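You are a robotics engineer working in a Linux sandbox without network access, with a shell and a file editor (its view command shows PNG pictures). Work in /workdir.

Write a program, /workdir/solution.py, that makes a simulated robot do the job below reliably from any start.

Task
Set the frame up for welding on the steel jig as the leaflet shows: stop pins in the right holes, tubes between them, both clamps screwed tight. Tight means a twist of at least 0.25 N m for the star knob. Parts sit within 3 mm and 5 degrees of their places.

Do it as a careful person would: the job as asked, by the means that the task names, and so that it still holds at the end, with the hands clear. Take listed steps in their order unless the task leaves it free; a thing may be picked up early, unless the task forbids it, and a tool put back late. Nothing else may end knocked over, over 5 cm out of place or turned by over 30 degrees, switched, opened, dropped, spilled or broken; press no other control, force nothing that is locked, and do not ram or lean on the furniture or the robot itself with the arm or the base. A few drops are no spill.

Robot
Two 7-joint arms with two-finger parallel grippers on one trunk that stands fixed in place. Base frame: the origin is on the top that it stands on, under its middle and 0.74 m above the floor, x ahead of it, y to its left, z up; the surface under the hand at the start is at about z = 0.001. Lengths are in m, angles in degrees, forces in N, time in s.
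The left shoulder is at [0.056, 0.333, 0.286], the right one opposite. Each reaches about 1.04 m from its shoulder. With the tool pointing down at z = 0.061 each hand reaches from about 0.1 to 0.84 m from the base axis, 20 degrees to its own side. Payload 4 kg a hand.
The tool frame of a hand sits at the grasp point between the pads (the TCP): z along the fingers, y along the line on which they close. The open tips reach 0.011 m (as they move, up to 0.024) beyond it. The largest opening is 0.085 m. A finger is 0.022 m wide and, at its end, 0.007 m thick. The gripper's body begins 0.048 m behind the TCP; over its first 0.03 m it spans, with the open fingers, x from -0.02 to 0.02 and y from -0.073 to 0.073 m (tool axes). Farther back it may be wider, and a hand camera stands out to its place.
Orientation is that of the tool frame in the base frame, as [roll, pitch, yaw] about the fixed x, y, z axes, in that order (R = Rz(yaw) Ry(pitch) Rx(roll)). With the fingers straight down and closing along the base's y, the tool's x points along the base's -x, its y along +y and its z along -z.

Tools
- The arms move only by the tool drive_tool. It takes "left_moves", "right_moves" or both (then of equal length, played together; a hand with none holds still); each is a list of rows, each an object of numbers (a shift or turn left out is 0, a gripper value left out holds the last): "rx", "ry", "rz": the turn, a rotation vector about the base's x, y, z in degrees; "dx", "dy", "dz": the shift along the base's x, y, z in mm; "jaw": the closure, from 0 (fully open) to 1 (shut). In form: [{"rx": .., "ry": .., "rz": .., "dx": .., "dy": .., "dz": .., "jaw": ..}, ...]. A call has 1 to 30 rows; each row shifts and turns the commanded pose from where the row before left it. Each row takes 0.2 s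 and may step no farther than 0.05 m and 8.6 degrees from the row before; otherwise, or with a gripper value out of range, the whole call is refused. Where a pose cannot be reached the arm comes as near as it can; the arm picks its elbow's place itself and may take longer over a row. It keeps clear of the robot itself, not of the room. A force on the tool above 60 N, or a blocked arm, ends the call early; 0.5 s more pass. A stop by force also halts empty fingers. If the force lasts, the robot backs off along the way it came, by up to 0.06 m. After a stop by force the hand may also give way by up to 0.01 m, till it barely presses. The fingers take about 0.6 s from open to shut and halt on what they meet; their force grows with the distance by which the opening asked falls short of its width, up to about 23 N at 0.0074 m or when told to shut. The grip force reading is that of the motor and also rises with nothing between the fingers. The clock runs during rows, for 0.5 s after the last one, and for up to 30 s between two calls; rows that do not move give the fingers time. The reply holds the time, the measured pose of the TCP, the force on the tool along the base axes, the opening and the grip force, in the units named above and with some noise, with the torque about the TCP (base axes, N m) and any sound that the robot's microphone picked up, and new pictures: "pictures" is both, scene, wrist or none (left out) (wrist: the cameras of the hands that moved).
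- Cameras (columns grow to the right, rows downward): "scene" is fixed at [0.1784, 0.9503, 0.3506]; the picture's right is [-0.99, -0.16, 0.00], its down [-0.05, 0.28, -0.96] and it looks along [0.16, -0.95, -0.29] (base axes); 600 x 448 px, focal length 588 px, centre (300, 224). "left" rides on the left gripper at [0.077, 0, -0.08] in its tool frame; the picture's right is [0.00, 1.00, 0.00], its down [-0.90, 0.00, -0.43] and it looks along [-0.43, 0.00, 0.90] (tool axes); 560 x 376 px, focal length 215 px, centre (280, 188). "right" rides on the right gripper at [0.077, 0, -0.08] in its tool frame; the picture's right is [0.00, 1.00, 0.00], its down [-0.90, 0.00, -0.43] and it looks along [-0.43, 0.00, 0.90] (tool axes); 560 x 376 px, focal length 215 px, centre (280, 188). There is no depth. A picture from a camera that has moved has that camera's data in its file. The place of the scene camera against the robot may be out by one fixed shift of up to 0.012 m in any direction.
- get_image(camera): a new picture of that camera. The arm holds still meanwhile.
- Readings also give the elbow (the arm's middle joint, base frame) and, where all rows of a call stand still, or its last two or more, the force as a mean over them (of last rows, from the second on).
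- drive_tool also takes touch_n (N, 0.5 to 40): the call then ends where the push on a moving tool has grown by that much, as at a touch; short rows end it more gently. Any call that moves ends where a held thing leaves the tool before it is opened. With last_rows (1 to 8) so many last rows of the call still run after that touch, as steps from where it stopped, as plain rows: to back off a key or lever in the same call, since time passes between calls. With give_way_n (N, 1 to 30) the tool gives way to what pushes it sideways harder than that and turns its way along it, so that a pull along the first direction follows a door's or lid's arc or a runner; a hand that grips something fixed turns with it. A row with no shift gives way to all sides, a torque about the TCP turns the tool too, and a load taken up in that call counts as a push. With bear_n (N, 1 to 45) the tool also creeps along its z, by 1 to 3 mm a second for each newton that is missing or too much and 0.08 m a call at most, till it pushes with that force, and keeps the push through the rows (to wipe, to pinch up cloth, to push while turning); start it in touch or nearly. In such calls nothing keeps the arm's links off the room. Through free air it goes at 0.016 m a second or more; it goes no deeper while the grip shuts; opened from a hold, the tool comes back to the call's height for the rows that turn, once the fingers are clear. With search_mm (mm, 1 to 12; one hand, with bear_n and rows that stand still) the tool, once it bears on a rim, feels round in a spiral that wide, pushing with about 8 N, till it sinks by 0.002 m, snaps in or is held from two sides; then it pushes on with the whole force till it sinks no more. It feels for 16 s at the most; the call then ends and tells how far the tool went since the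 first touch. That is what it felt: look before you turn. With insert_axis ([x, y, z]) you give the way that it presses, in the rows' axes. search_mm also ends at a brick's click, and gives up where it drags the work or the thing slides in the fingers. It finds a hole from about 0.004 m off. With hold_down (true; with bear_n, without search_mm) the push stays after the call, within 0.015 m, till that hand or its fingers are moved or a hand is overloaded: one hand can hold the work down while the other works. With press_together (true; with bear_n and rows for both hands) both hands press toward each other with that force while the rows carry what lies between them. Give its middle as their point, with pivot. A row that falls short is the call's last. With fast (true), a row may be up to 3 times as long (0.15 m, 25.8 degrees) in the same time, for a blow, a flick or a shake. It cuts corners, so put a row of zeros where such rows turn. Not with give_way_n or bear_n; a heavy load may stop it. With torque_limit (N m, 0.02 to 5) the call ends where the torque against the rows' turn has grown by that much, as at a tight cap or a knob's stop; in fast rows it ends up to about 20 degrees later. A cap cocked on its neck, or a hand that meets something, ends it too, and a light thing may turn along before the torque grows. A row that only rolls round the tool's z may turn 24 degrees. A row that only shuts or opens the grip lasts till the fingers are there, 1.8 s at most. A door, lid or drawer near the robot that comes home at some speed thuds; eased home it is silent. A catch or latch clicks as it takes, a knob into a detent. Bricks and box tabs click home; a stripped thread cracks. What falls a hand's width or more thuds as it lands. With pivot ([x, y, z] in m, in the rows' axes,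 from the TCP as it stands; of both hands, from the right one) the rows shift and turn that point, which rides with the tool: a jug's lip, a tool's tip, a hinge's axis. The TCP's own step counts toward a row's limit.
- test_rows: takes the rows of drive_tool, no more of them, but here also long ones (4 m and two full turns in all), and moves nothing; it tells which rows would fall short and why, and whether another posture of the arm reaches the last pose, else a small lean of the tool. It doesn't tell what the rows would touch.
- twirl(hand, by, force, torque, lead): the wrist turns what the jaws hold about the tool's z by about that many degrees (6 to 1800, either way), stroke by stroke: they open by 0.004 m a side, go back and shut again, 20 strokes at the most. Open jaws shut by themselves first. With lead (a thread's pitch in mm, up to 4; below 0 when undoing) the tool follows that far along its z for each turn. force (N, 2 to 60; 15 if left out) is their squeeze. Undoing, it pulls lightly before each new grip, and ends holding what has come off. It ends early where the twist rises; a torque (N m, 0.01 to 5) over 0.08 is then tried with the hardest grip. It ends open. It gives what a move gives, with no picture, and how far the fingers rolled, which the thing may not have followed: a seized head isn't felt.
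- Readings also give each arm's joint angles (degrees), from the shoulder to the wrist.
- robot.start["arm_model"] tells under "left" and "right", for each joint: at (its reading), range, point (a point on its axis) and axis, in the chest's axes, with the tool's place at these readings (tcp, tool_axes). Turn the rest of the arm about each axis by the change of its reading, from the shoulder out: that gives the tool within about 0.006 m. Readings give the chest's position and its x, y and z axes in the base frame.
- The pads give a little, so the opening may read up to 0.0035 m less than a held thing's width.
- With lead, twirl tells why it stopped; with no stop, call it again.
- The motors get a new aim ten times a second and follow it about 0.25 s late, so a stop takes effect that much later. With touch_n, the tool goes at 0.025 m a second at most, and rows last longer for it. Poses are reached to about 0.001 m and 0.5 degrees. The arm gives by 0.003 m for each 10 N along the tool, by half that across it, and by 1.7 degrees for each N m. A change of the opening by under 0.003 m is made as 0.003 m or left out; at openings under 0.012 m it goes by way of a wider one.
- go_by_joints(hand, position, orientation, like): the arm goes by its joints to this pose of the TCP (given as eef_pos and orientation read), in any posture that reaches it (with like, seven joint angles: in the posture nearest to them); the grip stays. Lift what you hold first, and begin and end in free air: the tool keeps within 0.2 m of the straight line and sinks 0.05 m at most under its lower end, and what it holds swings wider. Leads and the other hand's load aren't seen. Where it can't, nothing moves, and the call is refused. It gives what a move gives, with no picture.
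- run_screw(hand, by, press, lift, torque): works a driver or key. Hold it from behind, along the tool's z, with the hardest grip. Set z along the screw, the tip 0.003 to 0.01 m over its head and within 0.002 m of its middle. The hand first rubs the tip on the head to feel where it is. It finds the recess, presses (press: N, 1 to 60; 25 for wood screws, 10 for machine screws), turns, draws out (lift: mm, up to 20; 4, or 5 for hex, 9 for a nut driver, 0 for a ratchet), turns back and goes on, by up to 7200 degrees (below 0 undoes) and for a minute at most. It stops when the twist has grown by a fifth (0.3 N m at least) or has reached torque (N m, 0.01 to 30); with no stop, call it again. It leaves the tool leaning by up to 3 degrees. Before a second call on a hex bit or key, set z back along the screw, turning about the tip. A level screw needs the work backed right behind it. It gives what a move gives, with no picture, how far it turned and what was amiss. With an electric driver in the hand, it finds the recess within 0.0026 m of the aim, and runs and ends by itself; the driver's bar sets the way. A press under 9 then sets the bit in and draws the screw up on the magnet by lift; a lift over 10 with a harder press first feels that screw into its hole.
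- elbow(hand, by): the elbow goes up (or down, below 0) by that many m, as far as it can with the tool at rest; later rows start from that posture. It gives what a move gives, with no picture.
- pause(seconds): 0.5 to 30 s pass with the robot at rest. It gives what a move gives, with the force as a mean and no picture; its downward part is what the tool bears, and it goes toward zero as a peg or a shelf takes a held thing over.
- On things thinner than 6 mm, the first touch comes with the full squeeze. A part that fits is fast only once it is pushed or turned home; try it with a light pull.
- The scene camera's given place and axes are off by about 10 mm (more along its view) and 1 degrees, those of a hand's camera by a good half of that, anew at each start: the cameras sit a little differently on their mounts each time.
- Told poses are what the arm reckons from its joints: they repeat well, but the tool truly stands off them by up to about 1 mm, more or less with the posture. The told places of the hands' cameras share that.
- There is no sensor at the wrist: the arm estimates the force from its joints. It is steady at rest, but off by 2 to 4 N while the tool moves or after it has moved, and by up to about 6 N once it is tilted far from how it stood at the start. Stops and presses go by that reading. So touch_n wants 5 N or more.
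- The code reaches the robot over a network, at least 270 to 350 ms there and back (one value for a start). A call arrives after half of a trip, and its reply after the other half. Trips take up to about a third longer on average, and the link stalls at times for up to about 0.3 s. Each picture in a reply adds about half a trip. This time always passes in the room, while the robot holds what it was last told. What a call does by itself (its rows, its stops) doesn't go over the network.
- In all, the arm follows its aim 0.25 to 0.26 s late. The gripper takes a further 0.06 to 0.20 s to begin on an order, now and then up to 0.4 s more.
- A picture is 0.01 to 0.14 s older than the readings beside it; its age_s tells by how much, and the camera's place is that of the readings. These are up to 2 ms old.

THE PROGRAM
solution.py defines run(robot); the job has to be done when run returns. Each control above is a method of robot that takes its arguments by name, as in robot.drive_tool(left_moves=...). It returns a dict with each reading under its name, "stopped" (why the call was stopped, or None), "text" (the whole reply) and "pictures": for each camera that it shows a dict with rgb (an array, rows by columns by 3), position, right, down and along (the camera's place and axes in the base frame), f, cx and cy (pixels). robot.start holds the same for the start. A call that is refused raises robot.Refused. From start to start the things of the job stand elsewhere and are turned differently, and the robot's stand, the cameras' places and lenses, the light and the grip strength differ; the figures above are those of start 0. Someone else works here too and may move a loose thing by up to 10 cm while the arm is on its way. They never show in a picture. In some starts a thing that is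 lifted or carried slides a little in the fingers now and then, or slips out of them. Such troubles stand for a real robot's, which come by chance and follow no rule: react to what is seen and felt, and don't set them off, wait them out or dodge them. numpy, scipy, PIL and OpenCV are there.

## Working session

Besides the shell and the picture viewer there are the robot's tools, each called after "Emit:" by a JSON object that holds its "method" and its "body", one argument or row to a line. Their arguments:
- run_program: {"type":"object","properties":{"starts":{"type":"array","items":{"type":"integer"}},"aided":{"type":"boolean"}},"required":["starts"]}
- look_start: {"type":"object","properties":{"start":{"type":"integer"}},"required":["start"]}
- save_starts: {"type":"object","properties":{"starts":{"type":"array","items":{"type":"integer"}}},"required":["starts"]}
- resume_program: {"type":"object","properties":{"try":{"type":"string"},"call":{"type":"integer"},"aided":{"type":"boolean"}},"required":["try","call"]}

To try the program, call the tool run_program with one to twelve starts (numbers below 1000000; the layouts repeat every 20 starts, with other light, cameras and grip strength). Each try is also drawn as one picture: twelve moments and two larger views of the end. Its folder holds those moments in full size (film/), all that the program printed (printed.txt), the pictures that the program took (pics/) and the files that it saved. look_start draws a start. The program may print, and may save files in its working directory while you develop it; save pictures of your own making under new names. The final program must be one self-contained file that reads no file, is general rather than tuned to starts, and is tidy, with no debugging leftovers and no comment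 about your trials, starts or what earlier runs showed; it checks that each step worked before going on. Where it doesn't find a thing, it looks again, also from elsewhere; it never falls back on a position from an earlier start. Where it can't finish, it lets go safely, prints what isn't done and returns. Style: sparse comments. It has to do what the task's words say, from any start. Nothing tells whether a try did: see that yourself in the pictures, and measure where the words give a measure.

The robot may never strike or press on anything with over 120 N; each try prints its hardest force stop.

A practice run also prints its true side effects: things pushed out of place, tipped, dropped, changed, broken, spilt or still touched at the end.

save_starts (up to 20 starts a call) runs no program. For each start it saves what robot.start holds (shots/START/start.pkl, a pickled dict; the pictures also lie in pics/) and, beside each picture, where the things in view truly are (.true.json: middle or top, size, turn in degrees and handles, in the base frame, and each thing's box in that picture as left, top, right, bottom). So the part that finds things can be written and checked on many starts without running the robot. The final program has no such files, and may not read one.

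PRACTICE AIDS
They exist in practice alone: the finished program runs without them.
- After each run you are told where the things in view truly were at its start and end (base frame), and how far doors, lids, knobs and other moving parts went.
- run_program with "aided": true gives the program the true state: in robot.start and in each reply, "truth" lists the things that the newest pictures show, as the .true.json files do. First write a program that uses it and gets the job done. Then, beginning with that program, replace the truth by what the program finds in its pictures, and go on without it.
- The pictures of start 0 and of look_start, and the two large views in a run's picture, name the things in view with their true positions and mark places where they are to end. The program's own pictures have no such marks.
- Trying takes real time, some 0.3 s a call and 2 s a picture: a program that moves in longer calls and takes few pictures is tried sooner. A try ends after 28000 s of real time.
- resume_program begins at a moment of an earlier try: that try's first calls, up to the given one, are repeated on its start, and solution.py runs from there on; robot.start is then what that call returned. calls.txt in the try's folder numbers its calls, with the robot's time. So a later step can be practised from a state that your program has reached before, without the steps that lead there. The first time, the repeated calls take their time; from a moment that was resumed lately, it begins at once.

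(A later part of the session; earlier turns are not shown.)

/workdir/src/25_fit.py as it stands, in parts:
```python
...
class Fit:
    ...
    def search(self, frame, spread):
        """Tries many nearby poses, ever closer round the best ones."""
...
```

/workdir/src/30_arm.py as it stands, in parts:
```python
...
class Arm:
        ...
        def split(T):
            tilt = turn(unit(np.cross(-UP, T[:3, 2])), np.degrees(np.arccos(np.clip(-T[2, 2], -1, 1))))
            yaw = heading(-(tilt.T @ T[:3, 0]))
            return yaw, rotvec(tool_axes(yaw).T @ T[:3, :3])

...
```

Emit:
{"method": "run_program", "body": {
  "starts": [40,141,242,343,444,545,646,747,848,949,1050,1151],
  "aided": false
}}

```text
start 40: the program ran to its end; ended at 1342 s after 541 calls; force stops 0; side effects: none; picture: runs/022_start40/film.png
truly, at the start (base frame, m): stop pin middle [0.288, 0.364, 0.035], turned -90.0 degrees; stop pin middle [0.35, 0.364, 0.035], turned -90.0 degrees; stop pin middle [0.412, 0.364, 0.035], turned -90.0 degrees; stop pin middle [0.474, 0.364, 0.035], turned -90.0 degrees; stop pin middle [0.288, 0.306, 0.035], turned -90.0 degrees; stop pin middle [0.35, 0.306, 0.035], turned -90.0 degrees; stop pin middle [0.412, 0.306, 0.035], turned -90.0 degrees; stop pin middle [0.474, 0.306, 0.035], turned -90.0 degrees; long tube middle [0.296, 0.225, 0.013], turned -172.0 degrees; short tube middle [0.409, -0.299, 0.013], turned 1.0 degrees; long tube middle [0.438, -0.215, 0.013], turned 13.0 degrees; short tube middle [0.427, -0.349, 0.013], turned 3.0 degrees; cross tube middle [0.442, -0.425, 0.013], turned -62.0 degrees; clamp bar middle [0.187, -0.166, 0.008], turned 108.0 degrees; clamp bar middle [0.21, -0.37, 0.008],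 turned -120.0 degrees; star knob middle [0.518, 0.448, 0.014], turned 143.0 degrees
truly, at the end (base frame, m): stop pin middle [0.281, 0.105, 0.044], turned -149.0 degrees; stop pin middle [0.331, 0.155, 0.044], turned -124.0 degrees; stop pin middle [0.431, 0.155, 0.044], turned -122.0 degrees; stop pin middle [0.481, 0.105, 0.044], turned -128.0 degrees; stop pin middle [0.281, -0.095, 0.044], turned -104.0 degrees; stop pin middle [0.331, -0.145, 0.044], turned -138.0 degrees; stop pin middle [0.431, -0.145, 0.044], turned -137.0 degrees; stop pin middle [0.481, -0.095, 0.044], turned -130.0 degrees; long tube middle [0.307, 0.005, 0.048], turned -90.0 degrees; short tube middle [0.382, 0.129, 0.048], turned -180.0 degrees; long tube middle [0.456, 0.005, 0.048], turned 90.0 degrees; short tube middle [0.381, -0.119, 0.048], turned 0.0 degrees; cross tube middle [0.381, 0.005, 0.048], turned -90.0 degrees; clamp bar middle [0.382, 0.055, 0.067], turned 180.0 degrees; clamp bar middle [0.382, -0.045, 0.067], turned 0.0 degrees; star knob middle [0.381, -0.045, 0.088], turned 38.0 degrees
clock 1341.6 calls 541 ['112:the stop pin slipped out', '456:the star knob is not where it was']

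start 141: the program ran to its end; ended at 1409 s after 539 calls; force stops 0; side effects: none; picture: runs/022_start141/film.png
truly, at the start (base frame, m): stop pin middle [0.288, 0.464, 0.035], turned -90.0 degrees; stop pin middle [0.35, 0.464, 0.035], turned -90.0 degrees; stop pin middle [0.412, 0.464, 0.035], turned -90.0 degrees; stop pin middle [0.474, 0.464, 0.035], turned -90.0 degrees; stop pin middle [0.288, 0.406, 0.035], turned -90.0 degrees; stop pin middle [0.35, 0.406, 0.035], turned -90.0 degrees; stop pin middle [0.412, 0.406, 0.035], turned -90.0 degrees; stop pin middle [0.474, 0.406, 0.035], turned -90.0 degrees; long tube middle [0.395, 0.331, 0.013], turned 180.0 degrees; short tube middle [0.471, -0.197, 0.013], turned -1.0 degrees; long tube middle [0.389, -0.125, 0.013], turned 1.0 degrees; short tube middle [0.446, -0.253, 0.013], turned -3.0 degrees; cross tube middle [0.495, -0.312, 0.013], turned 79.0 degrees; clamp bar middle [0.142, -0.143, 0.008], turned 8.0 degrees; clamp bar middle [0.247, -0.314, 0.008], turned 30.0 degrees; star knob middle [0.49, 0.565, 0.014], turned -48.0 degrees
truly, at the end (base frame, m): stop pin middle [0.281, 0.205, 0.044], turned -146.0 degrees; stop pin middle [0.331, 0.256, 0.044], turned -124.0 degrees; stop pin middle [0.431, 0.256, 0.044], turned -129.0 degrees; stop pin middle [0.481, 0.205, 0.044], turned -131.0 degrees; stop pin middle [0.281, 0.005, 0.044], turned -167.0 degrees; stop pin middle [0.331, -0.045, 0.044], turned -160.0 degrees; stop pin middle [0.431, -0.045, 0.044], turned -141.0 degrees; stop pin middle [0.481, 0.005, 0.044], turned -140.0 degrees; long tube middle [0.456, 0.108, 0.047], turned 90.0 degrees; short tube middle [0.38, 0.231, 0.048], turned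 180.0 degrees; long tube middle [0.306, 0.106, 0.048], turned -90.0 degrees; short tube middle [0.382, -0.017, 0.048], turned 0.0 degrees; cross tube middle [0.381, 0.106, 0.048], turned 91.0 degrees; clamp bar middle [0.381, 0.155, 0.067], turned 0.0 degrees; clamp bar middle [0.381, 0.055, 0.067], turned 0.0 degrees; star knob middle [0.381, 0.055, 0.088], turned -176.0 degrees
clock 1409.0 calls 539 None

start 242: the program ran to its end; ended at 1328 s after 509 calls; force stops 0; side effects: none; picture: runs/022_start242/film.png
truly, at the start (base frame, m): stop pin middle [0.288, 0.264, 0.035], turned -90.0 degrees; stop pin middle [0.35, 0.264, 0.035], turned -90.0 degrees; stop pin middle [0.412, 0.264, 0.035], turned -90.0 degrees; stop pin middle [0.474, 0.264, 0.035], turned -90.0 degrees; stop pin middle [0.288, 0.206, 0.035], turned -90.0 degrees; stop pin middle [0.35, 0.206, 0.035], turned -90.0 degrees; stop pin middle [0.412, 0.206, 0.035], turned -90.0 degrees; stop pin middle [0.474, 0.206, 0.035], turned -90.0 degrees; long tube middle [0.385, 0.141, 0.013], turned -177.0 degrees; short tube middle [0.506, -0.383, 0.013], turned 1.0 degrees; long tube middle [0.369, -0.316, 0.013], turned 0.0 degrees; short tube middle [0.434, -0.443, 0.013], turned 8.0 degrees; cross tube middle [0.534, -0.518, 0.013], turned -91.0 degrees; clamp bar middle [0.274, -0.469, 0.008], turned 74.0 degrees; clamp bar middle [0.204, -0.429, 0.008], turned 89.0 degrees; star knob middle [0.156, 0.285, 0.014], turned 156.0 degrees
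truly, at the end (base frame, m): stop pin middle [0.281, 0.005, 0.044], turned -135.0 degrees; stop pin middle [0.331, 0.055, 0.044], turned -125.0 degrees; stop pin middle [0.431, 0.055, 0.044], turned -121.0 degrees; stop pin middle [0.481, 0.005, 0.044], turned -115.0 degrees; stop pin middle [0.281, -0.195, 0.044], turned -123.0 degrees; stop pin middle [0.331, -0.245, 0.044], turned -128.0 degrees; stop pin middle [0.431, -0.245, 0.044], turned -130.0 degrees; stop pin middle [0.481, -0.195, 0.044], turned -120.0 degrees; long tube middle [0.306, -0.095, 0.047], turned -90.0 degrees; short tube middle [0.382, 0.029, 0.048], turned -180.0 degrees; long tube middle [0.456, -0.096, 0.048], turned 90.0 degrees; short tube middle [0.38, -0.219, 0.048], turned 0.0 degrees; cross tube middle [0.381, -0.095, 0.048], turned -90.0 degrees; clamp bar middle [0.381, -0.145, 0.067], turned 180.0 degrees; clamp bar middle [0.381, -0.045, 0.067], turned -180.0 degrees; star knob middle [0.381, -0.145, 0.088], turned 77.0 degrees
clock 1328.3 calls 509 ['284:the long tube is not where it was']

start 343: the program ran to its end; ended at 1380 s after 526 calls; force stops 0; side effects: none; picture: runs/022_start343/film.png
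truly, at the start (base frame, m): stop pin middle [0.288, 0.364, 0.035], turned -90.0 degrees; stop pin middle [0.35, 0.364, 0.035], turned -90.0 degrees; stop pin middle [0.412, 0.364, 0.035], turned -90.0 degrees; stop pin middle [0.474, 0.364, 0.035], turned -90.0 degrees; stop pin middle [0.288, 0.306, 0.035], turned -90.0 degrees; stop pin middle [0.35, 0.306, 0.035], turned -90.0 degrees; stop pin middle [0.412, 0.306, 0.035], turned -90.0 degrees; stop pin middle [0.474, 0.306, 0.035], turned -90.0 degrees; long tube middle [0.403, 0.239, 0.013], turned 178.0 degrees; short tube middle [0.454, -0.288, 0.013], turned 4.0 degrees; long tube middle [0.376, -0.23, 0.013], turned -4.0 degrees; short tube middle [0.502, -0.35, 0.013], turned -4.0 degrees; cross tube middle [0.462, -0.444, 0.013], turned -104.0 degrees; clamp bar middle [0.115, -0.048, 0.008], turned -72.0 degrees; clamp bar middle [0.245, -0.326, 0.008], turned 3.0 degrees; star knob middle [0.64, 0.346, 0.014], turned -122.0 degrees
truly, at the end (base frame, m): stop pin middle [0.28, 0.105, 0.044], turned -149.0 degrees; stop pin middle [0.331, 0.155, 0.044], turned -129.0 degrees; stop pin middle [0.431, 0.155, 0.044], turned -115.0 degrees; stop pin middle [0.481, 0.105, 0.044], turned -128.0 degrees; stop pin middle [0.281, -0.095, 0.044], turned -108.0 degrees; stop pin middle [0.331, -0.145, 0.044], turned -123.0 degrees; stop pin middle [0.431, -0.145, 0.044], turned -131.0 degrees; stop pin middle [0.481, -0.095, 0.044], turned -138.0 degrees; long tube middle [0.456, 0.005, 0.047], turned 90.0 degrees; short tube middle [0.381, 0.13, 0.048], turned -180.0 degrees; long tube middle [0.306, 0.005, 0.048], turned -90.0 degrees; short tube middle [0.38, -0.119, 0.048], turned 0.0 degrees;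 cross tube middle [0.381, 0.006, 0.048], turned -90.0 degrees; clamp bar middle [0.381, 0.055, 0.067], turned 0.0 degrees; clamp bar middle [0.38, -0.045, 0.067], turned 0.0 degrees; star knob middle [0.381, -0.045, 0.088], turned 138.0 degrees
clock 1379.5 calls 526 ['97:the stop pin slipped out', '370:the cross tube is not where it was']

start 444: the program ran to its end; ended at 1285 s after 508 calls; force stops 0; side effects: none; picture: runs/022_start444/film.png
truly, at the start (base frame, m): stop pin middle [0.288, 0.364, 0.035], turned -90.0 degrees; stop pin middle [0.35, 0.364, 0.035], turned -90.0 degrees; stop pin middle [0.412, 0.364, 0.035], turned -90.0 degrees; stop pin middle [0.474, 0.364, 0.035], turned -90.0 degrees; stop pin middle [0.288, 0.306, 0.035], turned -90.0 degrees; stop pin middle [0.35, 0.306, 0.035], turned -90.0 degrees; stop pin middle [0.412, 0.306, 0.035], turned -90.0 degrees; stop pin middle [0.474, 0.306, 0.035], turned -90.0 degrees; long tube middle [0.373, 0.232, 0.013], turned -177.0 degrees; short tube middle [0.458, -0.294, 0.013], turned -3.0 degrees; long tube middle [0.412, -0.224, 0.013], turned 1.0 degrees; short tube middle [0.446, -0.349, 0.013], turned 1.0 degrees; cross tube middle [0.487, -0.419, 0.013], turned -67.0 degrees; clamp bar middle [0.228, -0.375, 0.008], turned -36.0 degrees; clamp bar middle [0.163, -0.108, 0.008], turned -73.0 degrees; star knob middle [0.09, 0.069, 0.014], turned 28.0 degrees
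truly, at the end (base frame, m): stop pin middle [0.281, 0.105, 0.044], turned -144.0 degrees; stop pin middle [0.331, 0.156, 0.044], turned -133.0 degrees; stop pin middle [0.431, 0.156, 0.044], turned -122.0 degrees; stop pin middle [0.481, 0.105, 0.044], turned -118.0 degrees; stop pin middle [0.281, -0.095, 0.044], turned -112.0 degrees; stop pin middle [0.331, -0.145, 0.044], turned -168.0 degrees; stop pin middle [0.431, -0.145, 0.044], turned -134.0 degrees; stop pin middle [0.481, -0.095, 0.044], turned -131.0 degrees; long tube middle [0.307, 0.005, 0.048], turned -90.0 degrees; short tube middle [0.381, 0.129, 0.048], turned 180.0 degrees; long tube middle [0.456, 0.005, 0.047], turned 90.0 degrees; short tube middle [0.38, -0.118, 0.048], turned 1.0 degrees; cross tube middle [0.381, 0.005, 0.048], turned -90.0 degrees; clamp bar middle [0.381, -0.045, 0.067], turned 0.0 degrees; clamp bar middle [0.381, 0.054, 0.067], turned 0.0 degrees; star knob middle [0.381, 0.055, 0.088], turned -33.0 degrees
clock 1284.5 calls 508 ['98:the stop pin slipped out']

start 545: the program ran to its end; ended at 1439 s after 529 calls; force stops 0; side effects: none; picture: runs/022_start545/film.png
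truly, at the start (base frame, m): stop pin middle [0.288, 0.464, 0.035], turned -90.0 degrees; stop pin middle [0.35, 0.464, 0.035], turned -90.0 degrees; stop pin middle [0.412, 0.464, 0.035], turned -90.0 degrees; stop pin middle [0.474, 0.464, 0.035], turned -90.0 degrees; stop pin middle [0.288, 0.406, 0.035], turned -90.0 degrees; stop pin middle [0.35, 0.406, 0.035], turned -90.0 degrees; stop pin middle [0.412, 0.406, 0.035], turned -90.0 degrees; stop pin middle [0.474, 0.406, 0.035], turned -90.0 degrees; long tube middle [0.34, 0.324, 0.013], turned -178.0 degrees; short tube middle [0.355, -0.199, 0.013], turned -3.0 degrees; long tube middle [0.351, -0.133, 0.013], turned -3.0 degrees; short tube middle [0.415, -0.257, 0.013], turned -2.0 degrees; cross tube middle [0.451, -0.301, 0.013], turned -90.0 degrees; clamp bar middle [0.374, -0.359, 0.008], turned -4.0 degrees; star knob middle [0.215, 0.234, 0.014], turned 23.0 degrees; star knob middle [0.27, 0.546, 0.014], turned 124.0 degrees
truly, at the end (base frame, m): stop pin middle [0.281, 0.205, 0.044], turned -153.0 degrees; stop pin middle [0.331, 0.255, 0.044], turned -136.0 degrees; stop pin middle [0.431, 0.255, 0.044], turned -120.0 degrees; stop pin middle [0.481, 0.205, 0.044], turned -131.0 degrees; stop pin middle [0.281, 0.005, 0.044], turned -164.0 degrees; stop pin middle [0.331, -0.045, 0.044], turned -162.0 degrees; stop pin middle [0.431, -0.045, 0.044], turned -153.0 degrees; stop pin middle [0.481, 0.005, 0.044], turned -132.0 degrees; long tube middle [0.456, 0.105, 0.047], turned 90.0 degrees; short tube middle [0.382, 0.228, 0.048], turned 180.0 degrees; long tube middle [0.307, 0.105, 0.048], turned -90.0 degrees; short tube middle [0.381, -0.019, 0.048], turned 0.0 degrees;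 cross tube middle [0.382, 0.105, 0.048], turned -90.0 degrees; clamp bar middle [0.381, 0.056, 0.067], turned 0.0 degrees; clamp bar middle [0.381, 0.156, 0.067], turned 0.0 degrees; star knob middle [0.381, 0.155, 0.088], turned -33.0 degrees
clock 1438.6 calls 529 ['247:the long tube is not where it was', '337:the short tube is not where it was']

start 646: the program ran to its end; ended at 1461 s after 538 calls; force stops 0; side effects: none; picture: runs/022_start646/film.png
truly, at the start (base frame, m): stop pin middle [0.188, 0.364, 0.035], turned -90.0 degrees; stop pin middle [0.25, 0.364, 0.035], turned -90.0 degrees; stop pin middle [0.312, 0.364, 0.035], turned -90.0 degrees; stop pin middle [0.374, 0.364, 0.035], turned -90.0 degrees; stop pin middle [0.188, 0.306, 0.035], turned -90.0 degrees; stop pin middle [0.25, 0.306, 0.035], turned -90.0 degrees; stop pin middle [0.312, 0.306, 0.035], turned -90.0 degrees; stop pin middle [0.374, 0.306, 0.035], turned -90.0 degrees; long tube middle [0.164, 0.235, 0.013], turned -180.0 degrees; short tube middle [0.329, -0.284, 0.013], turned 3.0 degrees; long tube middle [0.307, -0.221, 0.013], turned 7.0 degrees; short tube middle [0.264, -0.352, 0.013], turned -6.0 degrees; cross tube middle [0.268, -0.427, 0.013], turned -80.0 degrees; clamp bar middle [-0.06, -0.35, 0.008], turned -78.0 degrees; star knob middle [0.087, 0.079, 0.014], turned -124.0 degrees; star knob middle [0.293, 0.438, 0.014], turned -99.0 degrees
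truly, at the end (base frame, m): stop pin middle [0.181, 0.105, 0.044], turned -111.0 degrees; stop pin middle [0.231, 0.155, 0.044], turned -138.0 degrees; stop pin middle [0.331, 0.155, 0.044], turned -129.0 degrees; stop pin middle [0.381, 0.105, 0.044], turned -133.0 degrees; stop pin middle [0.181, -0.095, 0.044], turned -76.0 degrees; stop pin middle [0.231, -0.145, 0.044], turned -108.0 degrees; stop pin middle [0.331, -0.146, 0.044], turned -146.0 degrees; stop pin middle [0.381, -0.095, 0.044], turned -136.0 degrees; long tube middle [0.207, 0.003, 0.048], turned -90.0 degrees; short tube middle [0.28, 0.129, 0.048], turned 180.0 degrees; long tube middle [0.356, 0.004, 0.047], turned 90.0 degrees; short tube middle [0.281, -0.12, 0.048], turned 0.0 degrees; cross tube middle [0.281, 0.004, 0.048], turned -90.0 degrees; clamp bar middle [0.281, 0.056, 0.067], turned 0.0 degrees; clamp bar middle [0.282, -0.045, 0.067], turned 0.0 degrees; star knob middle [0.281, 0.055, 0.088], turned -158.0 degrees
clock 1460.9 calls 538 None

start 747: the program ran to its end; ended at 1341 s after 518 calls; force stops 0; side effects: none; picture: runs/022_start747/film.png
truly, at the start (base frame, m): stop pin middle [0.288, 0.264, 0.035], turned -90.0 degrees; stop pin middle [0.35, 0.264, 0.035], turned -90.0 degrees; stop pin middle [0.412, 0.264, 0.035], turned -90.0 degrees; stop pin middle [0.474, 0.264, 0.035], turned -90.0 degrees; stop pin middle [0.288, 0.206, 0.035], turned -90.0 degrees; stop pin middle [0.35, 0.206, 0.035], turned -90.0 degrees; stop pin middle [0.412, 0.206, 0.035], turned -90.0 degrees; stop pin middle [0.474, 0.206, 0.035], turned -90.0 degrees; long tube middle [0.4, 0.146, 0.013], turned 177.0 degrees; short tube middle [0.427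, -0.388, 0.013], turned -6.0 degrees; long tube middle [0.335, -0.316, 0.013], turned 1.0 degrees; short tube middle [0.44, -0.456, 0.013], turned 3.0 degrees; cross tube middle [0.566, -0.521, 0.013], turned -84.0 degrees; clamp bar middle [0.224, -0.057, 0.008], turned 93.0 degrees; clamp bar middle [0.092, -0.47, 0.008], turned 159.0 degrees; star knob middle [0.421, 0.358, 0.014], turned 13.0 degrees
truly, at the end (base frame, m): stop pin middle [0.281, 0.005, 0.044], turned -132.0 degrees; stop pin middle [0.331, 0.055, 0.044], turned -118.0 degrees; stop pin middle [0.431, 0.055, 0.044], turned -118.0 degrees; stop pin middle [0.481, 0.005, 0.044], turned -125.0 degrees; stop pin middle [0.281, -0.195, 0.044], turned -132.0 degrees; stop pin middle [0.331, -0.245, 0.044], turned -129.0 degrees; stop pin middle [0.431, -0.245, 0.044], turned -130.0 degrees; stop pin middle [0.481, -0.195, 0.044], turned -129.0 degrees; long tube middle [0.456, -0.095, 0.048], turned 90.0 degrees; short tube middle [0.382, 0.03, 0.048], turned 180.0 degrees; long tube middle [0.307, -0.094, 0.047], turned -90.0 degrees; short tube middle [0.381, -0.219, 0.048], turned 0.0 degrees; cross tube middle [0.382, -0.095, 0.048], turned -90.0 degrees; clamp bar middle [0.382, -0.045, 0.067], turned -180.0 degrees; clamp bar middle [0.382, -0.145, 0.067], turned -180.0 degrees; star knob middle [0.381, -0.045, 0.088], turned -106.0 degrees
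clock 1340.7 calls 518 ['253:the long tube is not where it was']

start 848: the program ran to its end; ended at 1892 s after 707 calls; force stops 0; side effects: none; picture: runs/022_start848/film.png
truly, at the start (base frame, m): stop pin middle [0.288, 0.364, 0.035], turned -90.0 degrees; stop pin middle [0.35, 0.364, 0.035], turned -90.0 degrees; stop pin middle [0.412, 0.364, 0.035], turned -90.0 degrees; stop pin middle [0.474, 0.364, 0.035], turned -90.0 degrees; stop pin middle [0.288, 0.306, 0.035], turned -90.0 degrees; stop pin middle [0.35, 0.306, 0.035], turned -90.0 degrees; stop pin middle [0.412, 0.306, 0.035], turned -90.0 degrees; stop pin middle [0.474, 0.306, 0.035], turned -90.0 degrees; long tube middle [0.337, 0.231, 0.013], turned -179.0 degrees; short tube middle [0.46, -0.289, 0.013], turned -4.0 degrees; long tube middle [0.301, -0.208, 0.013], turned 168.0 degrees; short tube middle [0.448, -0.348, 0.013], turned 4.0 degrees; cross tube middle [0.446, -0.439, 0.013], turned -98.0 degrees; clamp bar middle [0.217, -0.457, 0.008], turned 1.0 degrees; clamp bar middle [0.062, -0.165, 0.008], turned -92.0 degrees; star knob middle [0.549, 0.322, 0.014], turned 79.0 degrees
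truly, at the end (base frame, m): stop pin middle [0.281, 0.105, 0.044], turned -149.0 degrees; stop pin middle [0.331, 0.155, 0.044], turned -122.0 degrees; stop pin middle [0.431, 0.156, 0.044], turned -100.0 degrees; stop pin middle [0.481, 0.105, 0.044], turned -120.0 degrees; stop pin middle [0.281, -0.095, 0.044], turned -116.0 degrees; stop pin middle [0.331, -0.145, 0.044], turned -145.0 degrees; stop pin middle [0.431, -0.145, 0.044], turned -141.0 degrees; stop pin middle [0.481, -0.095, 0.044], turned -136.0 degrees; long tube middle [0.456, 0.006, 0.047], turned 90.0 degrees; short tube middle [0.382, 0.129, 0.048], turned -180.0 degrees; long tube middle [0.307, 0.005, 0.048], turned -90.0 degrees; short tube middle [0.381, -0.119, 0.048], turned 0.0 degrees; cross tube middle [0.381, 0.006, 0.048], turned 91.0 degrees; clamp bar middle [0.382, -0.045, 0.067], turned 0.0 degrees; clamp bar middle [0.381, 0.055, 0.067], turned 0.0 degrees; star knob middle [0.381, 0.055, 0.088], turned 22.0 degrees
clock 1892.2 calls 707 ['162:the stop pin slipped out', '285:the long tube slipped out', '381:the long tube is not where it was', '473:the cross tube slipped out', '501:the right arm did not get there: stopped in row 2 (right han', '520:the cross tube is not where it was']

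start 949: the program ran to its end; ended at 1405 s after 527 calls; force stops 0; side effects: none; picture: runs/022_start949/film.png
truly, at the start (base frame, m): stop pin middle [0.288, 0.064, 0.035], turned -90.0 degrees; stop pin middle [0.35, 0.064, 0.035], turned -90.0 degrees; stop pin middle [0.412, 0.064, 0.035], turned -90.0 degrees; stop pin middle [0.474, 0.064, 0.035], turned -90.0 degrees; stop pin middle [0.288, 0.006, 0.035], turned -90.0 degrees; stop pin middle [0.35, 0.006, 0.035], turned -90.0 degrees; stop pin middle [0.412, 0.006, 0.035], turned -90.0 degrees; stop pin middle [0.474, 0.006, 0.035], turned -90.0 degrees; long tube middle [0.346, -0.067, 0.013], turned -176.0 degrees; short tube middle [0.468, -0.591, 0.013], turned 4.0 degrees; long tube middle [0.375, -0.518, 0.013], turned -2.0 degrees; short tube middle [0.467, -0.652, 0.013], turned 4.0 degrees; cross tube middle [0.535, -0.717, 0.013], turned -89.0 degrees; clamp bar middle [0.266, -0.692, 0.008], turned -128.0 degrees; star knob middle [0.134, 0.06, 0.014], turned -161.0 degrees; star knob middle [0.209, 0.082, 0.014], turned -2.0 degrees
truly, at the end (base frame, m): stop pin middle [0.281, -0.195, 0.044], turned -112.0 degrees; stop pin middle [0.331, -0.145, 0.044], turned -109.0 degrees; stop pin middle [0.431, -0.145, 0.044], turned -106.0 degrees; stop pin middle [0.481, -0.195, 0.044], turned -109.0 degrees; stop pin middle [0.281, -0.395, 0.044], turned -119.0 degrees; stop pin middle [0.331, -0.445, 0.044], turned -163.0 degrees; stop pin middle [0.431, -0.445, 0.044], turned -155.0 degrees; stop pin middle [0.481, -0.395, 0.044], turned -132.0 degrees; long tube middle [0.306, -0.295, 0.048], turned -90.0 degrees; short tube middle [0.381, -0.172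, 0.048], turned 180.0 degrees; long tube middle [0.455, -0.295, 0.047], turned 90.0 degrees; short tube middle [0.38, -0.419, 0.048], turned 0.0 degrees; cross tube middle [0.381, -0.295, 0.048], turned -90.0 degrees; clamp bar middle [0.382, -0.245, 0.067], turned 0.0 degrees; clamp bar middle [0.382, -0.345, 0.067], turned 0.0 degrees; star knob middle [0.381, -0.345, 0.088], turned 81.0 degrees
clock 1404.4 calls 527 None

start 1050: the program ran to its end; ended at 1249 s after 481 calls; force stops 0; side effects: none; picture: runs/022_start1050/film.png
truly, at the start (base frame, m): stop pin middle [0.238, 0.214, 0.035], turned -90.0 degrees; stop pin middle [0.3, 0.214, 0.035], turned -90.0 degrees; stop pin middle [0.362, 0.214, 0.035], turned -90.0 degrees; stop pin middle [0.424, 0.214, 0.035], turned -90.0 degrees; stop pin middle [0.238, 0.156, 0.035], turned -90.0 degrees; stop pin middle [0.3, 0.156, 0.035], turned -90.0 degrees; stop pin middle [0.362, 0.156, 0.035], turned -90.0 degrees; stop pin middle [0.424, 0.156, 0.035], turned -90.0 degrees; long tube middle [0.288, 0.1, 0.013], turned 177.0 degrees; short tube middle [0.43, -0.435, 0.013], turned -11.0 degrees; long tube middle [0.276, -0.368, 0.013], turned -2.0 degrees; short tube middle [0.411, -0.497, 0.013], turned 4.0 degrees; cross tube middle [0.403, -0.579, 0.013], turned -107.0 degrees; clamp bar middle [0.228, -0.496, 0.008], turned 69.0 degrees; clamp bar middle [0.051, -0.492, 0.008], turned 123.0 degrees; star knob middle [0.471, 0.277, 0.014], turned 22.0 degrees
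truly, at the end (base frame, m): stop pin middle [0.231, -0.045, 0.044], turned -101.0 degrees; stop pin middle [0.281, 0.006, 0.044], turned -90.0 degrees; stop pin middle [0.381, 0.005, 0.044], turned -110.0 degrees; stop pin middle [0.431, -0.045, 0.044], turned -114.0 degrees; stop pin middle [0.231, -0.245, 0.044], turned -114.0 degrees; stop pin middle [0.281, -0.295, 0.044], turned -127.0 degrees; stop pin middle [0.382, -0.295, 0.044], turned -138.0 degrees; stop pin middle [0.432, -0.245, 0.044], turned -129.0 degrees; long tube middle [0.257, -0.145, 0.047], turned -90.0 degrees; short tube middle [0.332, -0.021, 0.048], turned 180.0 degrees; long tube middle [0.406, -0.145, 0.048], turned 90.0 degrees; short tube middle [0.331, -0.269, 0.048], turned 0.0 degrees; cross tube middle [0.331, -0.145, 0.048], turned -90.0 degrees; clamp bar middle [0.332, -0.095, 0.067], turned -180.0 degrees; clamp bar middle [0.332, -0.195, 0.067], turned 180.0 degrees; star knob middle [0.331, -0.195, 0.088], turned -112.0 degrees
clock 1249.2 calls 481 None

start 1151: the program ran to its end; ended at 1549 s after 615 calls; force stops 0; side effects: none; picture: runs/022_start1151/film.png
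truly, at the start (base frame, m): stop pin middle [0.288, 0.414, 0.035], turned -90.0 degrees; stop pin middle [0.35, 0.414, 0.035], turned -90.0 degrees; stop pin middle [0.412, 0.414, 0.035], turned -90.0 degrees; stop pin middle [0.474, 0.414, 0.035], turned -90.0 degrees; stop pin middle [0.288, 0.356, 0.035], turned -90.0 degrees; stop pin middle [0.35, 0.356, 0.035], turned -90.0 degrees; stop pin middle [0.412, 0.356, 0.035], turned -90.0 degrees; stop pin middle [0.474, 0.356, 0.035], turned -90.0 degrees; long tube middle [0.315, 0.279, 0.013], turned 177.0 degrees; short tube middle [0.452, -0.244, 0.013], turned -2.0 degrees; long tube middle [0.342, -0.19, 0.013], turned -3.0 degrees; short tube middle [0.478, -0.318, 0.013], turned -14.0 degrees; cross tube middle [0.527, -0.389, 0.013], turned 85.0 degrees; clamp bar middle [0.186, -0.008, 0.008], turned 74.0 degrees; clamp bar middle [0.275, -0.34, 0.008], turned -97.0 degrees; star knob middle [0.625, 0.305, 0.014], turned 140.0 degrees
truly, at the end (base frame, m): stop pin middle [0.281, 0.155, 0.044], turned -144.0 degrees; stop pin middle [0.331, 0.205, 0.044], turned -137.0 degrees; stop pin middle [0.431, 0.205, 0.044], turned -119.0 degrees; stop pin middle [0.481, 0.155, 0.044], turned -129.0 degrees; stop pin middle [0.281, -0.045, 0.044], turned -124.0 degrees; stop pin middle [0.331, -0.095, 0.044], turned -156.0 degrees; stop pin middle [0.431, -0.095, 0.044], turned -140.0 degrees; stop pin middle [0.481, -0.045, 0.044], turned -134.0 degrees; long tube middle [0.456, 0.056, 0.047], turned 90.0 degrees; short tube middle [0.382, 0.179, 0.048], turned 180.0 degrees; long tube middle [0.307, 0.055, 0.048], turned -90.0 degrees; short tube middle [0.381, -0.069, 0.048], turned 0.0 degrees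; cross tube middle [0.382, 0.055, 0.048], turned -89.0 degrees; clamp bar middle [0.381, 0.105, 0.067], turned 0.0 degrees; clamp bar middle [0.381, 0.005, 0.067], turned 0.0 degrees; star knob middle [0.381, 0.005, 0.088], turned 68.0 degrees
clock 1549.0 calls 615 ['428:the cross tube slipped out']
```

```bash
cd /workdir && cat scratch/fn.sh; ls runs/022_start141 | head -20; grep -nE "INSPECT|==|TIGHT|WORKED" runs/022_start141/log.txt | tail -32 | cut -c1-330
```

```text
show () { grep -v -e '  part' -e homed -e '# joints' -e 'fit identify' -e 'down False' runs/$1/log.txt | awk -F'[[ ]' -v a=$2 -v b=$3 '$2>=a && $2<=b' | sed 's/ on the jig//; s/np.float64//g; s/ t0.0)/)/g' | cut -c1-${4:-200}; }
calls.txt
film
film.png
log.txt
pics
printed.txt
solution.py
v0008_find_the_jig.pkl
v0011_calibrate.pkl
v0014_calibrate.pkl
v0018_calibrate.pkl
v0021_calibrate.pkl
v0024_calibrate.pkl
v0031_calibrate.pkl
v0034_calibrate.pkl
v0038_calibrate.pkl
v0041_calibrate.pkl
v0044_calibrate.pkl
v0047_survey.pkl
v0054_survey.pkl
63:[118 256s] == stop pin at x = 100 mm, y = -100 mm on the jig try 1 cpu 22
73:[138 290s] INSPECT [('stop ', '(0.2 -0.4 0.0 y50.1 t0.0)')]
74:[138 290s] == stop pin at x = -100 mm, y = -100 mm on the jig try 1 cpu 23
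83:[158 321s] INSPECT [('stop ', '(-0.2 -0.3 -0.0 y0.2 t0.0)')]
84:[158 321s] == stop pin at x = 100 mm, y = 100 mm on the jig try 1 cpu 25
94:[180 361s] INSPECT [('stop ', '(0.5 0.1 -0.0 y-78.6 t0.0)')]
95:[180 361s] == stop pin at x = -100 mm, y = 100 mm on the jig try 1 cpu 26
104:[200 390s] INSPECT [('stop ', '(0.4 -0.0 0.0 y175.6 t0.0)')]
105:[200 390s] == stop pin at x = 50 mm, y = 150 mm on the jig try 1 cpu 28
114:[220 420s] INSPECT [('stop ', '(0.1 -0.2 -0.0 y129.7 t0.0)')]
115:[220 420s] == stop pin at x = -50 mm, y = 150 mm on the jig try 1 cpu 29
125:[241 451s] INSPECT [('stop ', '(-0.5 0.5 -0.0 y112.2 t0.0)')]
126:[241 451s] == long tube at x = 74 mm, y = 0 mm on the jig try 1 cpu 30
138:[264 485s] INSPECT [('long ', '(1.9 -0.7 0.0 y-0.2 t0.0)')]
139:[264 485s] == long tube at x = -74 mm, y = 0 mm on the jig try 1 cpu 31
177:[326 612s] INSPECT [('long ', '(-0.6 -1.4 0.0 y-0.1 t0.0)'), ('long ', '(2.3 -0.8 0.0 y-0.3 t0.0)')]
178:[326 612s] == short tube at x = 0 mm, y = 124 mm on the jig try 1 cpu 40
194:[356 664s] INSPECT [('short', '(0.3 -1.8 0.0 y-0.0 t0.0)'), ('long ', '(2.0 -0.9 -0.0 y-0.3 t0.0)'), ('long ', '(-0.7 -1.0 0.0 y0.1 t0.0)')]
195:[356 664s] == short tube at x = 0 mm, y = -124 mm on the jig try 1 cpu 44
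214:[385 712s] INSPECT [('short', '(1.7 0.9 0.0 y0.3 t0.0)'), ('long ', '(2.1 -0.8 -0.0 y-0.0 t0.0)'), ('long ', '(-0.3 -1.3 0.0 y0.1 t0.0)'), ('short', '(0.8 -1.8 0.0 y-0.1 t0.0)')]
215:[385 712s] == cross tube at x = 0 mm, y = 0 mm on the jig try 1 cpu 48
226:[406 749s] INSPECT [('cross', '(-0.0 0.8 0.0 y-179.2 t0.0)'), ('long ', '(2.0 -0.7 -0.0 y-0.0 t0.0)'), ('long ', '(-0.4 -0.7 0.0 y0.5 t0.0)'), ('short', '(0.9 -1.9 -0.0 y0.1 t0.0)'), ('short', '(1.7 1.6 0.0 y0.2 t0.0)')]
227:[406 749s] == clamp bar at x = 0 mm, y = 50 mm on the jig try 1 cpu 52
241:[431 801s] INSPECT [('clamp', '(0.6 -0.4 0.0 y-179.9 t0.0)'), ('long ', '(1.7 -1.3 -0.0 y-0.1 t0.0)'), ('long ', '(1.7 -0.5 0.0 y-0.2 t0.0)'), ('short', '(0.8 -1.8 0.0 y0.1 t0.0)'), ('short', '(1.8 1.3 -0.0 y0.3 t0.0)'), ('cross', '(0.2 0.6 -0.0 y-179.2 t0.0)')]
242:[431 801s] == clamp bar at x = 0 mm, y = -50 mm on the jig try 1 cpu 55
256:[452 836s] INSPECT [('clamp', '(-0.2 0.1 -0.0 y179.9 t0.0)'), ('long ', '(1.2 -1.2 -0.0 y-0.2 t0.0)'), ('long ', '(0.5 -0.4 0.0 y0.3 t0.0)'), ('short', '(-0.9 -1.2 0.0 y-0.3 t0.0)'), ('short', '(1.5 1.4 -0.0 y0.5 t0.0)'), ('cross', '(2.0 1.0 0.0 y-179.7 t0.0)'), ('clamp', '(0.4 -0.5 0.0 y179.9 t0.0)')]
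257:[452 836s] == star knob at x = 0 mm, y = 50 mm on the jig try 1 cpu 58
271:[477 878s] INSPECT [('star ', '(-0.9 -0.2 0.0 y49.2 t0.0)'), ('short', '(-0.3 -2.2 0.0 y-0.4 t0.0)'), ('short', '(0.9 1.1 -0.0 y0.3 t0.0)'), ('cross', '(0.0 1.6 0.0 y-179.5 t0.0)'), ('clamp', '(-0.2 0.4 0.0 y179.9 t0.0)')]
283:[494 1108s] TIGHT star knob at x = 0 mm, y = 50 mm on the jig True (0.3 49.9 40.0 y16.7 t0.0)
284:[494 1108s] == star knob at x = 0 mm, y = -50 mm on the jig try 1 cpu 62
296:[520 1158s] INSPECT [('star ', '(0.1 -0.4 -0.0 y115.6 t0.0)'), ('short', '(-1.2 -1.4 0.0 y-0.5 t0.0)'), ('short', '(1.2 1.0 -0.0 y0.3 t0.0)'), ('cross', '(1.0 1.3 -0.0 y-179.6 t0.0)')]
309:[536 1398s] TIGHT star knob at x = 0 mm, y = -50 mm on the jig True (0.4 -50.4 40.0 y4.3 t0.0)
```

View /workdir/runs/022_start141/film.png

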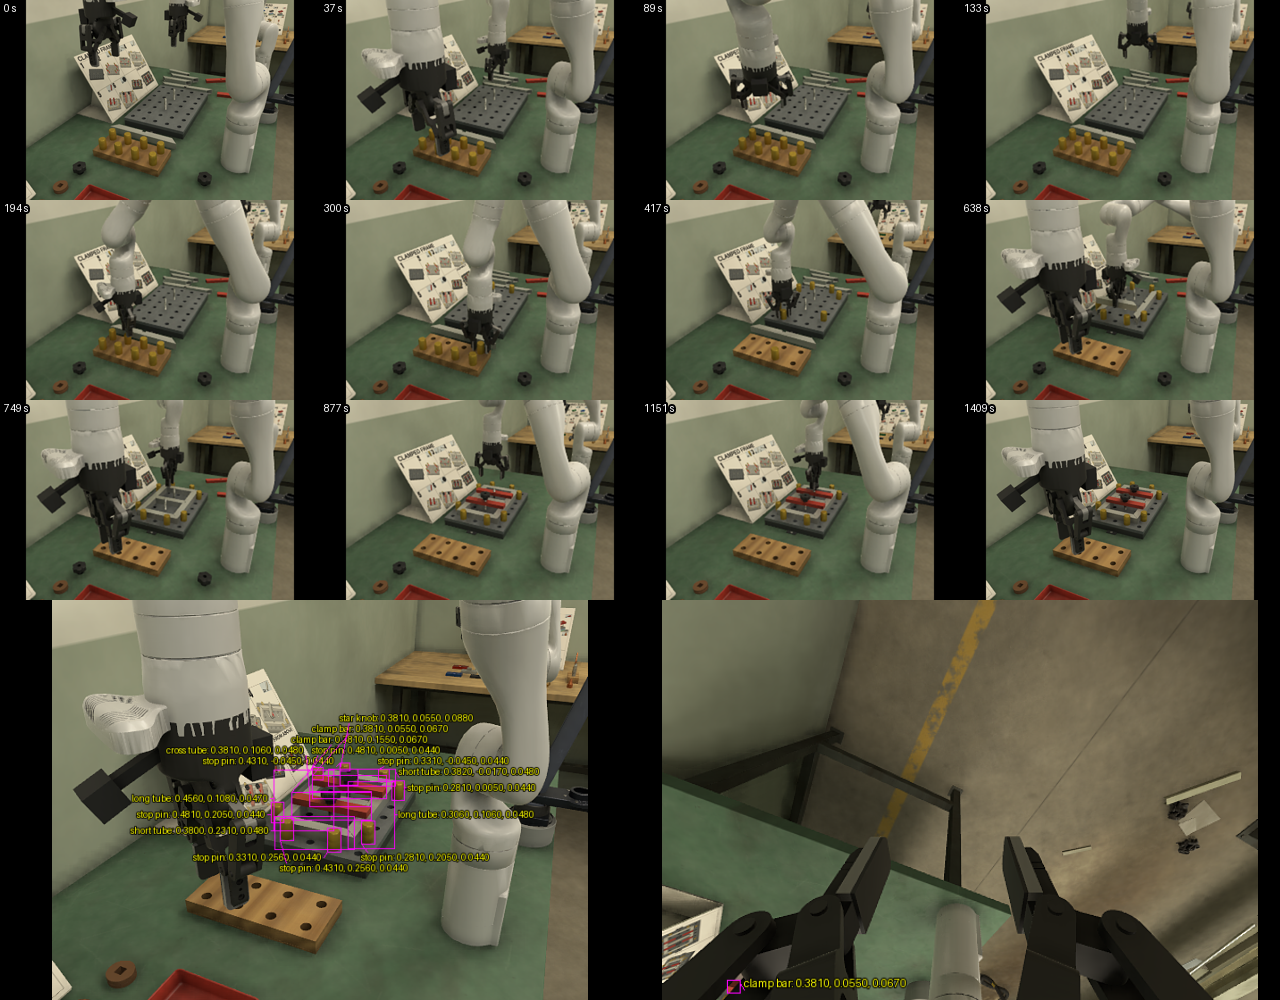

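```bash
cd /workdir && . scratch/fn.sh; sed -n 126,194p runs/022_start141/log.txt | grep -v 'fit identify' | sed 's/np.float64//g; s/ t0.0)/)/g' | cut -c1-190
```

```text
[241 451s] == long tube at x = 74 mm, y = 0 mm on the jig try 1 cpu 30
[241 451s] plan long tube (394.9 330.4 -0.0 y179.7) ('left', 'pick', '(394.9 330.4 26.5 y-0.3 t180.0)', 'drop', '(455.5 105.6 61.5 y-89.9 t180.0)', 'gap', 0.037, 'cost', (1.2), 'G', array([-
[244 456s]   view pick left [0.473 0.326 0.254] [  2  15   4 119  -2  46   3]
[244 456s]    fit spot long tube (395.0 329.9 0.0 y179.8) sh1.00 m0.91 ag0.77 ti0.96 
[249 464s]    fit in_hand long tube (397.2 329.3 1.9 y179.9 t0.4) sh0.60 m0.93 ag0.86 ti0.77 
[249 464s]   in hand True (2.9 0.3 24.4 y-180.0 t179.5) jig (0.0 0.0 0.0 y0.0)
[249 464s] pick True gap 0.0249 [-0.2, 0.8, -0.1]
[252 471s]    fit in_hand long tube (455.9 106.6 88.7 y90.2 t0.3) sh0.60 m0.92 ag0.83 ti0.76 
[252 471s]   in hand True (2.9 0.3 24.4 y-180.0 t179.5) jig (-0.2 0.1 0.0 y-0.0)
[255 475s]   down False [ 121.9 -148.3    4.5] [0.0, -2.3, 0.9]
[259 479s]   homed [-0.2 -0.4  2.9] [ 0.03  0.1  -0.22] [ 16  40 -19 103  18  40  45]
[260 481s]   down True [ 0.2 -0.4  2. ] [0.3, -1.5, 0.3]
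[264 485s] INSPECT [('long ', '(1.9 -0.7 0.0 y-0.2)')]
[264 485s] == long tube at x = -74 mm, y = 0 mm on the jig try 1 cpu 31
[264 485s] plan long tube (391.0 -125.9 -0.0 y1.3) ('left', 'pick', '(391.0 -125.9 26.5 y1.3 t180.0)', 'drop', '(306.5 105.4 61.5 y-89.9 t180.0)', 'gap', 0.037, 'cost', (1.4), 'G', array([ 0
[267 491s]   view pick left [ 0.469 -0.128  0.254] [ 54  41   0  73   0  66 -55]
[267 491s]    fit spot long tube (389.1 -124.4 -0.0 y1.1) sh1.00 m0.91 ag0.77 ti0.95 
[272 498s]   SHUN pick left (389.1 -124.4 26.5 y1.1 t180.0)
[272 498s] pick False gap 0.0363 [0.8, -2.1, 1.1]
[272 498s] plan long tube (389.1 -124.4 -0.0 y1.1) ('right', 'pick', '(389.1 -124.4 26.5 y1.1 t180.0)', 'drop', '(306.5 105.4 61.5 y-89.9 t180.0)', 'gap', 0.037, 'cost', (3.6), 'G', array([ 
[275 509s]   # joints left [-62.  15.  -0.  92.  -0.  73.   0.] [-61.3, 15.2, 0.8, 91.9, 0.0, 73.1, 0.2] None
[278 518s]   # joints right [ 32.  21.   0. 110.  -0.  50. -31.] [31.7, 20.7, -0.2, 109.6, 0.4, 49.8, -31.2] None
[279 519s]   view pick right [ 0.463 -0.13   0.242] [ 32  21   0 110   0  50 -31]
[279 519s]    fit spot long tube (389.9 -133.3 -0.0 y2.1) sh1.00 m0.33 ag0.18 ti0.03 
[279 519s]    fit spot long tube (424.2 -157.1 -0.0 y2.1) sh0.80 m1.00 ag1.00 ti0.90 
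[279 519s] pick False gap 0.0376 [0.3, 1.8, 1.3]
[279 519s] plan long tube (424.2 -157.1 -0.0 y2.1) ('left', 'pick', '(444.2 -156.4 26.5 y2.1 t180.0)', 'drop', '(306.6 85.4 61.5 y-89.9 t180.0)', 'gap', 0.032, 'cost', (4.6), 'G', array([ 0.
[282 529s]   # joints right [-62.  15.   0.  92.   0.  73.  -0.] [-59.8, 15.2, 2.8, 91.9, -0.7, 73.2, 0.9] None
[285 540s]   # joints left [ 52.  49.  -0.  57.   0.  74. -54.] [51.5, 49.1, 0.1, 56.8, -0.1, 74.3, -53.3] None
[286 541s]   view pick left [ 0.523 -0.157  0.254] [ 52  49   0  57   0  74 -53]
[286 541s]    fit spot long tube (424.2 -157.2 -0.0 y2.0) sh1.00 m0.90 ag0.74 ti0.91 
[291 548s]   SHUN pick left (444.2 -156.5 26.5 y2.0 t180.0)
[291 548s] pick False gap 0.0317 [0.1, -1.1, -0.4]
[291 548s] plan long tube (424.2 -157.2 -0.0 y2.0) ('right', 'pick', '(424.2 -157.2 26.5 y2.0 t180.0)', 'drop', '(306.5 105.4 61.5 y-89.9 t180.0)', 'gap', 0.032, 'cost', (6.2), 'G', array([ 
[294 561s]   # joints left [-62.  15.  -0.  92.  -0.  73.  -0.] [-61.3, 15.1, 1.1, 92.0, -0.3, 72.9, 0.4] None
[297 569s]   # joints right [ 25.  22.   0. 107.  -0.  51. -23.] [25.0, 22.4, -0.4, 106.9, 0.3, 50.9, -23.6] None
[298 570s]   view pick right [ 0.498 -0.162  0.241] [ 25  22   0 107   0  51 -24]
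[298 570s]    fit spot long tube (424.4 -157.4 -0.0 y2.1) sh1.00 m1.00 ag1.00 ti0.94 
[303 577s]   SHUN pick right (424.4 -157.4 26.5 y2.1 t180.0)
[303 577s] pick False gap 0.0323 [0.7, 1.4, 0.4]
[303 577s] plan long tube (424.4 -157.4 -0.0 y2.1) ('right', 'pick', '(364.4 -159.6 26.5 y2.1 t180.0)', 'drop', '(306.5 165.4 61.5 y-89.9 t180.0)', 'gap', 0.037, 'cost', (7.7), 'G', array([-
[306 582s]   view pick right [ 0.439 -0.164  0.242] [ 28  16  -1 116   0  48 -28]
[306 582s]    fit spot long tube (424.0 -157.5 -0.0 y2.0) sh0.80 m1.00 ag1.00 ti0.92 
[311 589s]    fit in_hand long tube (423.7 -158.0 0.1 y1.8 t0.4) sh0.80 m0.95 ag0.93 ti0.82 
[311 589s]   in hand True (59.3 0.2 26.2 y0.1 t179.6) jig (0.0 0.0 0.0 y0.0)
[311 589s] pick True gap 0.0253 [0.6, 0.6, 1.9]
[314 597s]    fit in_hand long tube (307.4 107.6 89.3 y-89.5 t0.1) sh0.80 m0.90 ag0.84 ti0.77 
[314 597s]   in hand True (59.3 0.2 26.2 y0.1 t179.6) jig (0.3 0.2 0.0 y-0.1)
[317 602s]   down False [-145.6   57.7   11.5] [0.2, 0.9, 0.7]
[321 606s]   homed [-0.  -0.   2.9] [ 0.42  0.03 -0.18] [  75   48   21   83  -20   52 -138]
[322 608s]   down True [0.3 0.4 0.1] [1.4, 1.3, 2.3]
[326 612s] INSPECT [('long ', '(-0.6 -1.4 0.0 y-0.1)'), ('long ', '(2.3 -0.8 0.0 y-0.3)')]
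[326 612s] == short tube at x = 0 mm, y = 124 mm on the jig try 1 cpu 40
[326 612s] plan short tube (472.5 -197.3 -0.0 y-1.2) ('right', 'pick', '(472.5 -197.3 26.5 y-1.2 t180.0)', 'drop', '(380.1 229.7 61.5 y-179.9 t180.0)', 'gap', 0.037, 'cost', (2.5), 'G', arra
[329 620s]   view pick right [ 0.548 -0.205  0.187] [ 19  31   2 105  -1  44 -18]
[329 620s]    fit spot short tube (472.2 -198.4 -0.0 y-1.2) sh1.00 m1.00 ag1.00 ti0.95 
[334 627s]    fit in_hand short tube (472.2 -198.4 -0.2 y-0.9 t0.3) sh1.00 m0.98 ag0.97 ti0.85 
[334 627s]   in hand True (-0.1 0.0 26.5 y0.0 t179.7) jig (0.0 0.0 0.0 y0.0)
[334 627s] pick True gap 0.0253 [0.8, 2.9, 3.5]
[338 638s]    fit in_hand short tube (381.4 230.6 88.8 y180.0 t0.2) sh1.00 m0.95 ag0.85 ti0.77 
[338 638s]   in hand True (-0.1 0.1 26.6 y-0.1 t179.7) jig (-1.1 1.0 0.0 y0.1)
[341 642s]   down False [72.6 63.  34.2] [0.1, 1.0, 1.6]
[345 646s]   homed [-0.2  0.4 28.3] [ 0.13  0.09 -0.21] [ 46  62 -39  54  35  73 102]
[346 648s]   down False [ 0.5 -0.4 19.8] [0.8, 0.1, 1.0]
[347 650s]   down False [ 0.9 -0.1  8.3] [1.2, -0.6, 2.9]
[348 652s]   down True [ 0.  -0.3 -0.4] [1.4, 1.2, 3.4]
[355 663s]   # joints right [ 42.  42.   0.  74. -21.  62.  87.] [41.7, 41.9, -0.7, 73.6, -21.6, 61.9, 87.7] None
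[356 664s]   view inspect right [0.409 0.182 0.269] [ 42  42  -1  74 -22  62  88]
[356 664s] INSPECT [('short', '(0.3 -1.8 0.0 y-0.0)'), ('long ', '(2.0 -0.9 -0.0 y-0.3)'), ('long ', '(-0.7 -1.0 0.0 y0.1)')]
```

```bash
cd /workdir && python3 - <<'E'
import re,glob,numpy as np
from collections import defaultdict
D=defaultdict(list)
for f in sorted(glob.glob('runs/02[012]_start*/log.txt')):
    for l in open(f):
        m=re.search(r"INSPECT \[\('(\w+) ?', '\(([-\d.]+) ([-\d.]+) ([-\d.]+) y([-\d.]+)",l)
        if m: D[m[1]].append((float(m[2]),float(m[3]),f.split('/')[1]))
for k,v in D.items():
    a=np.array([x[:2] for x in v]); r=np.hypot(*a.T)
    print(k,len(a),'mean',a.mean(0).round(2),'sd',a.std(0).round(2),'r>1.8:',[(x[0],x[1],x[2][1:]) for x in v if np.hypot(x[0],x[1])>1.8])
E
```

```text
stop 256 mean [ 0.13 -0.13] sd [0.3  0.29] r>1.8: []
long 85 mean [ 0.06 -1.06] sd [0.66 0.47] r>1.8: [(-0.7, -2.0, '20_start24'), (-0.6, -1.7, '21_start1'), (0.2, -2.0, '21_start1'), (-1.8, -1.2, '21_start13'), (-0.9, -1.8, '21_start19'), (-1.2, -2.0, '21_start19'), (1.5, -1.6, '21_start25'), (-0.4, -2.1, '21_start37'), (0.0, -1.9, '22_start1050'), (1.0, -1.6, '22_start1151'), (1.9, -0.7, '22_start141'), (0.7, -1.8, '22_start747'), (0.7, -1.7, '22_start848'), (0.7, -1.8, '22_start848')]
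short 69 mean [ 0.13 -0.22] sd [0.99 0.61] r>1.8: [(2.2, 0.2, '20_start24'), (1.9, 0.2, '21_start1'), (1.8, -0.8, '21_start6'), (-2.4, 0.1, '21_start9'), (0.3, -1.8, '22_start141'), (1.7, 0.9, '22_start141'), (1.8, -1.4, '22_start646'), (1.9, -0.0, '22_start848')]
cross 32 mean [ 0.33 -0.12] sd [0.53 0.53] r>1.8: []
clamp 64 mean [ 0.38 -0.03] sd [0.49 0.44] r>1.8: []
star 63 mean [-0.09 -0.43] sd [0.55 0.34] r>1.8: []
```

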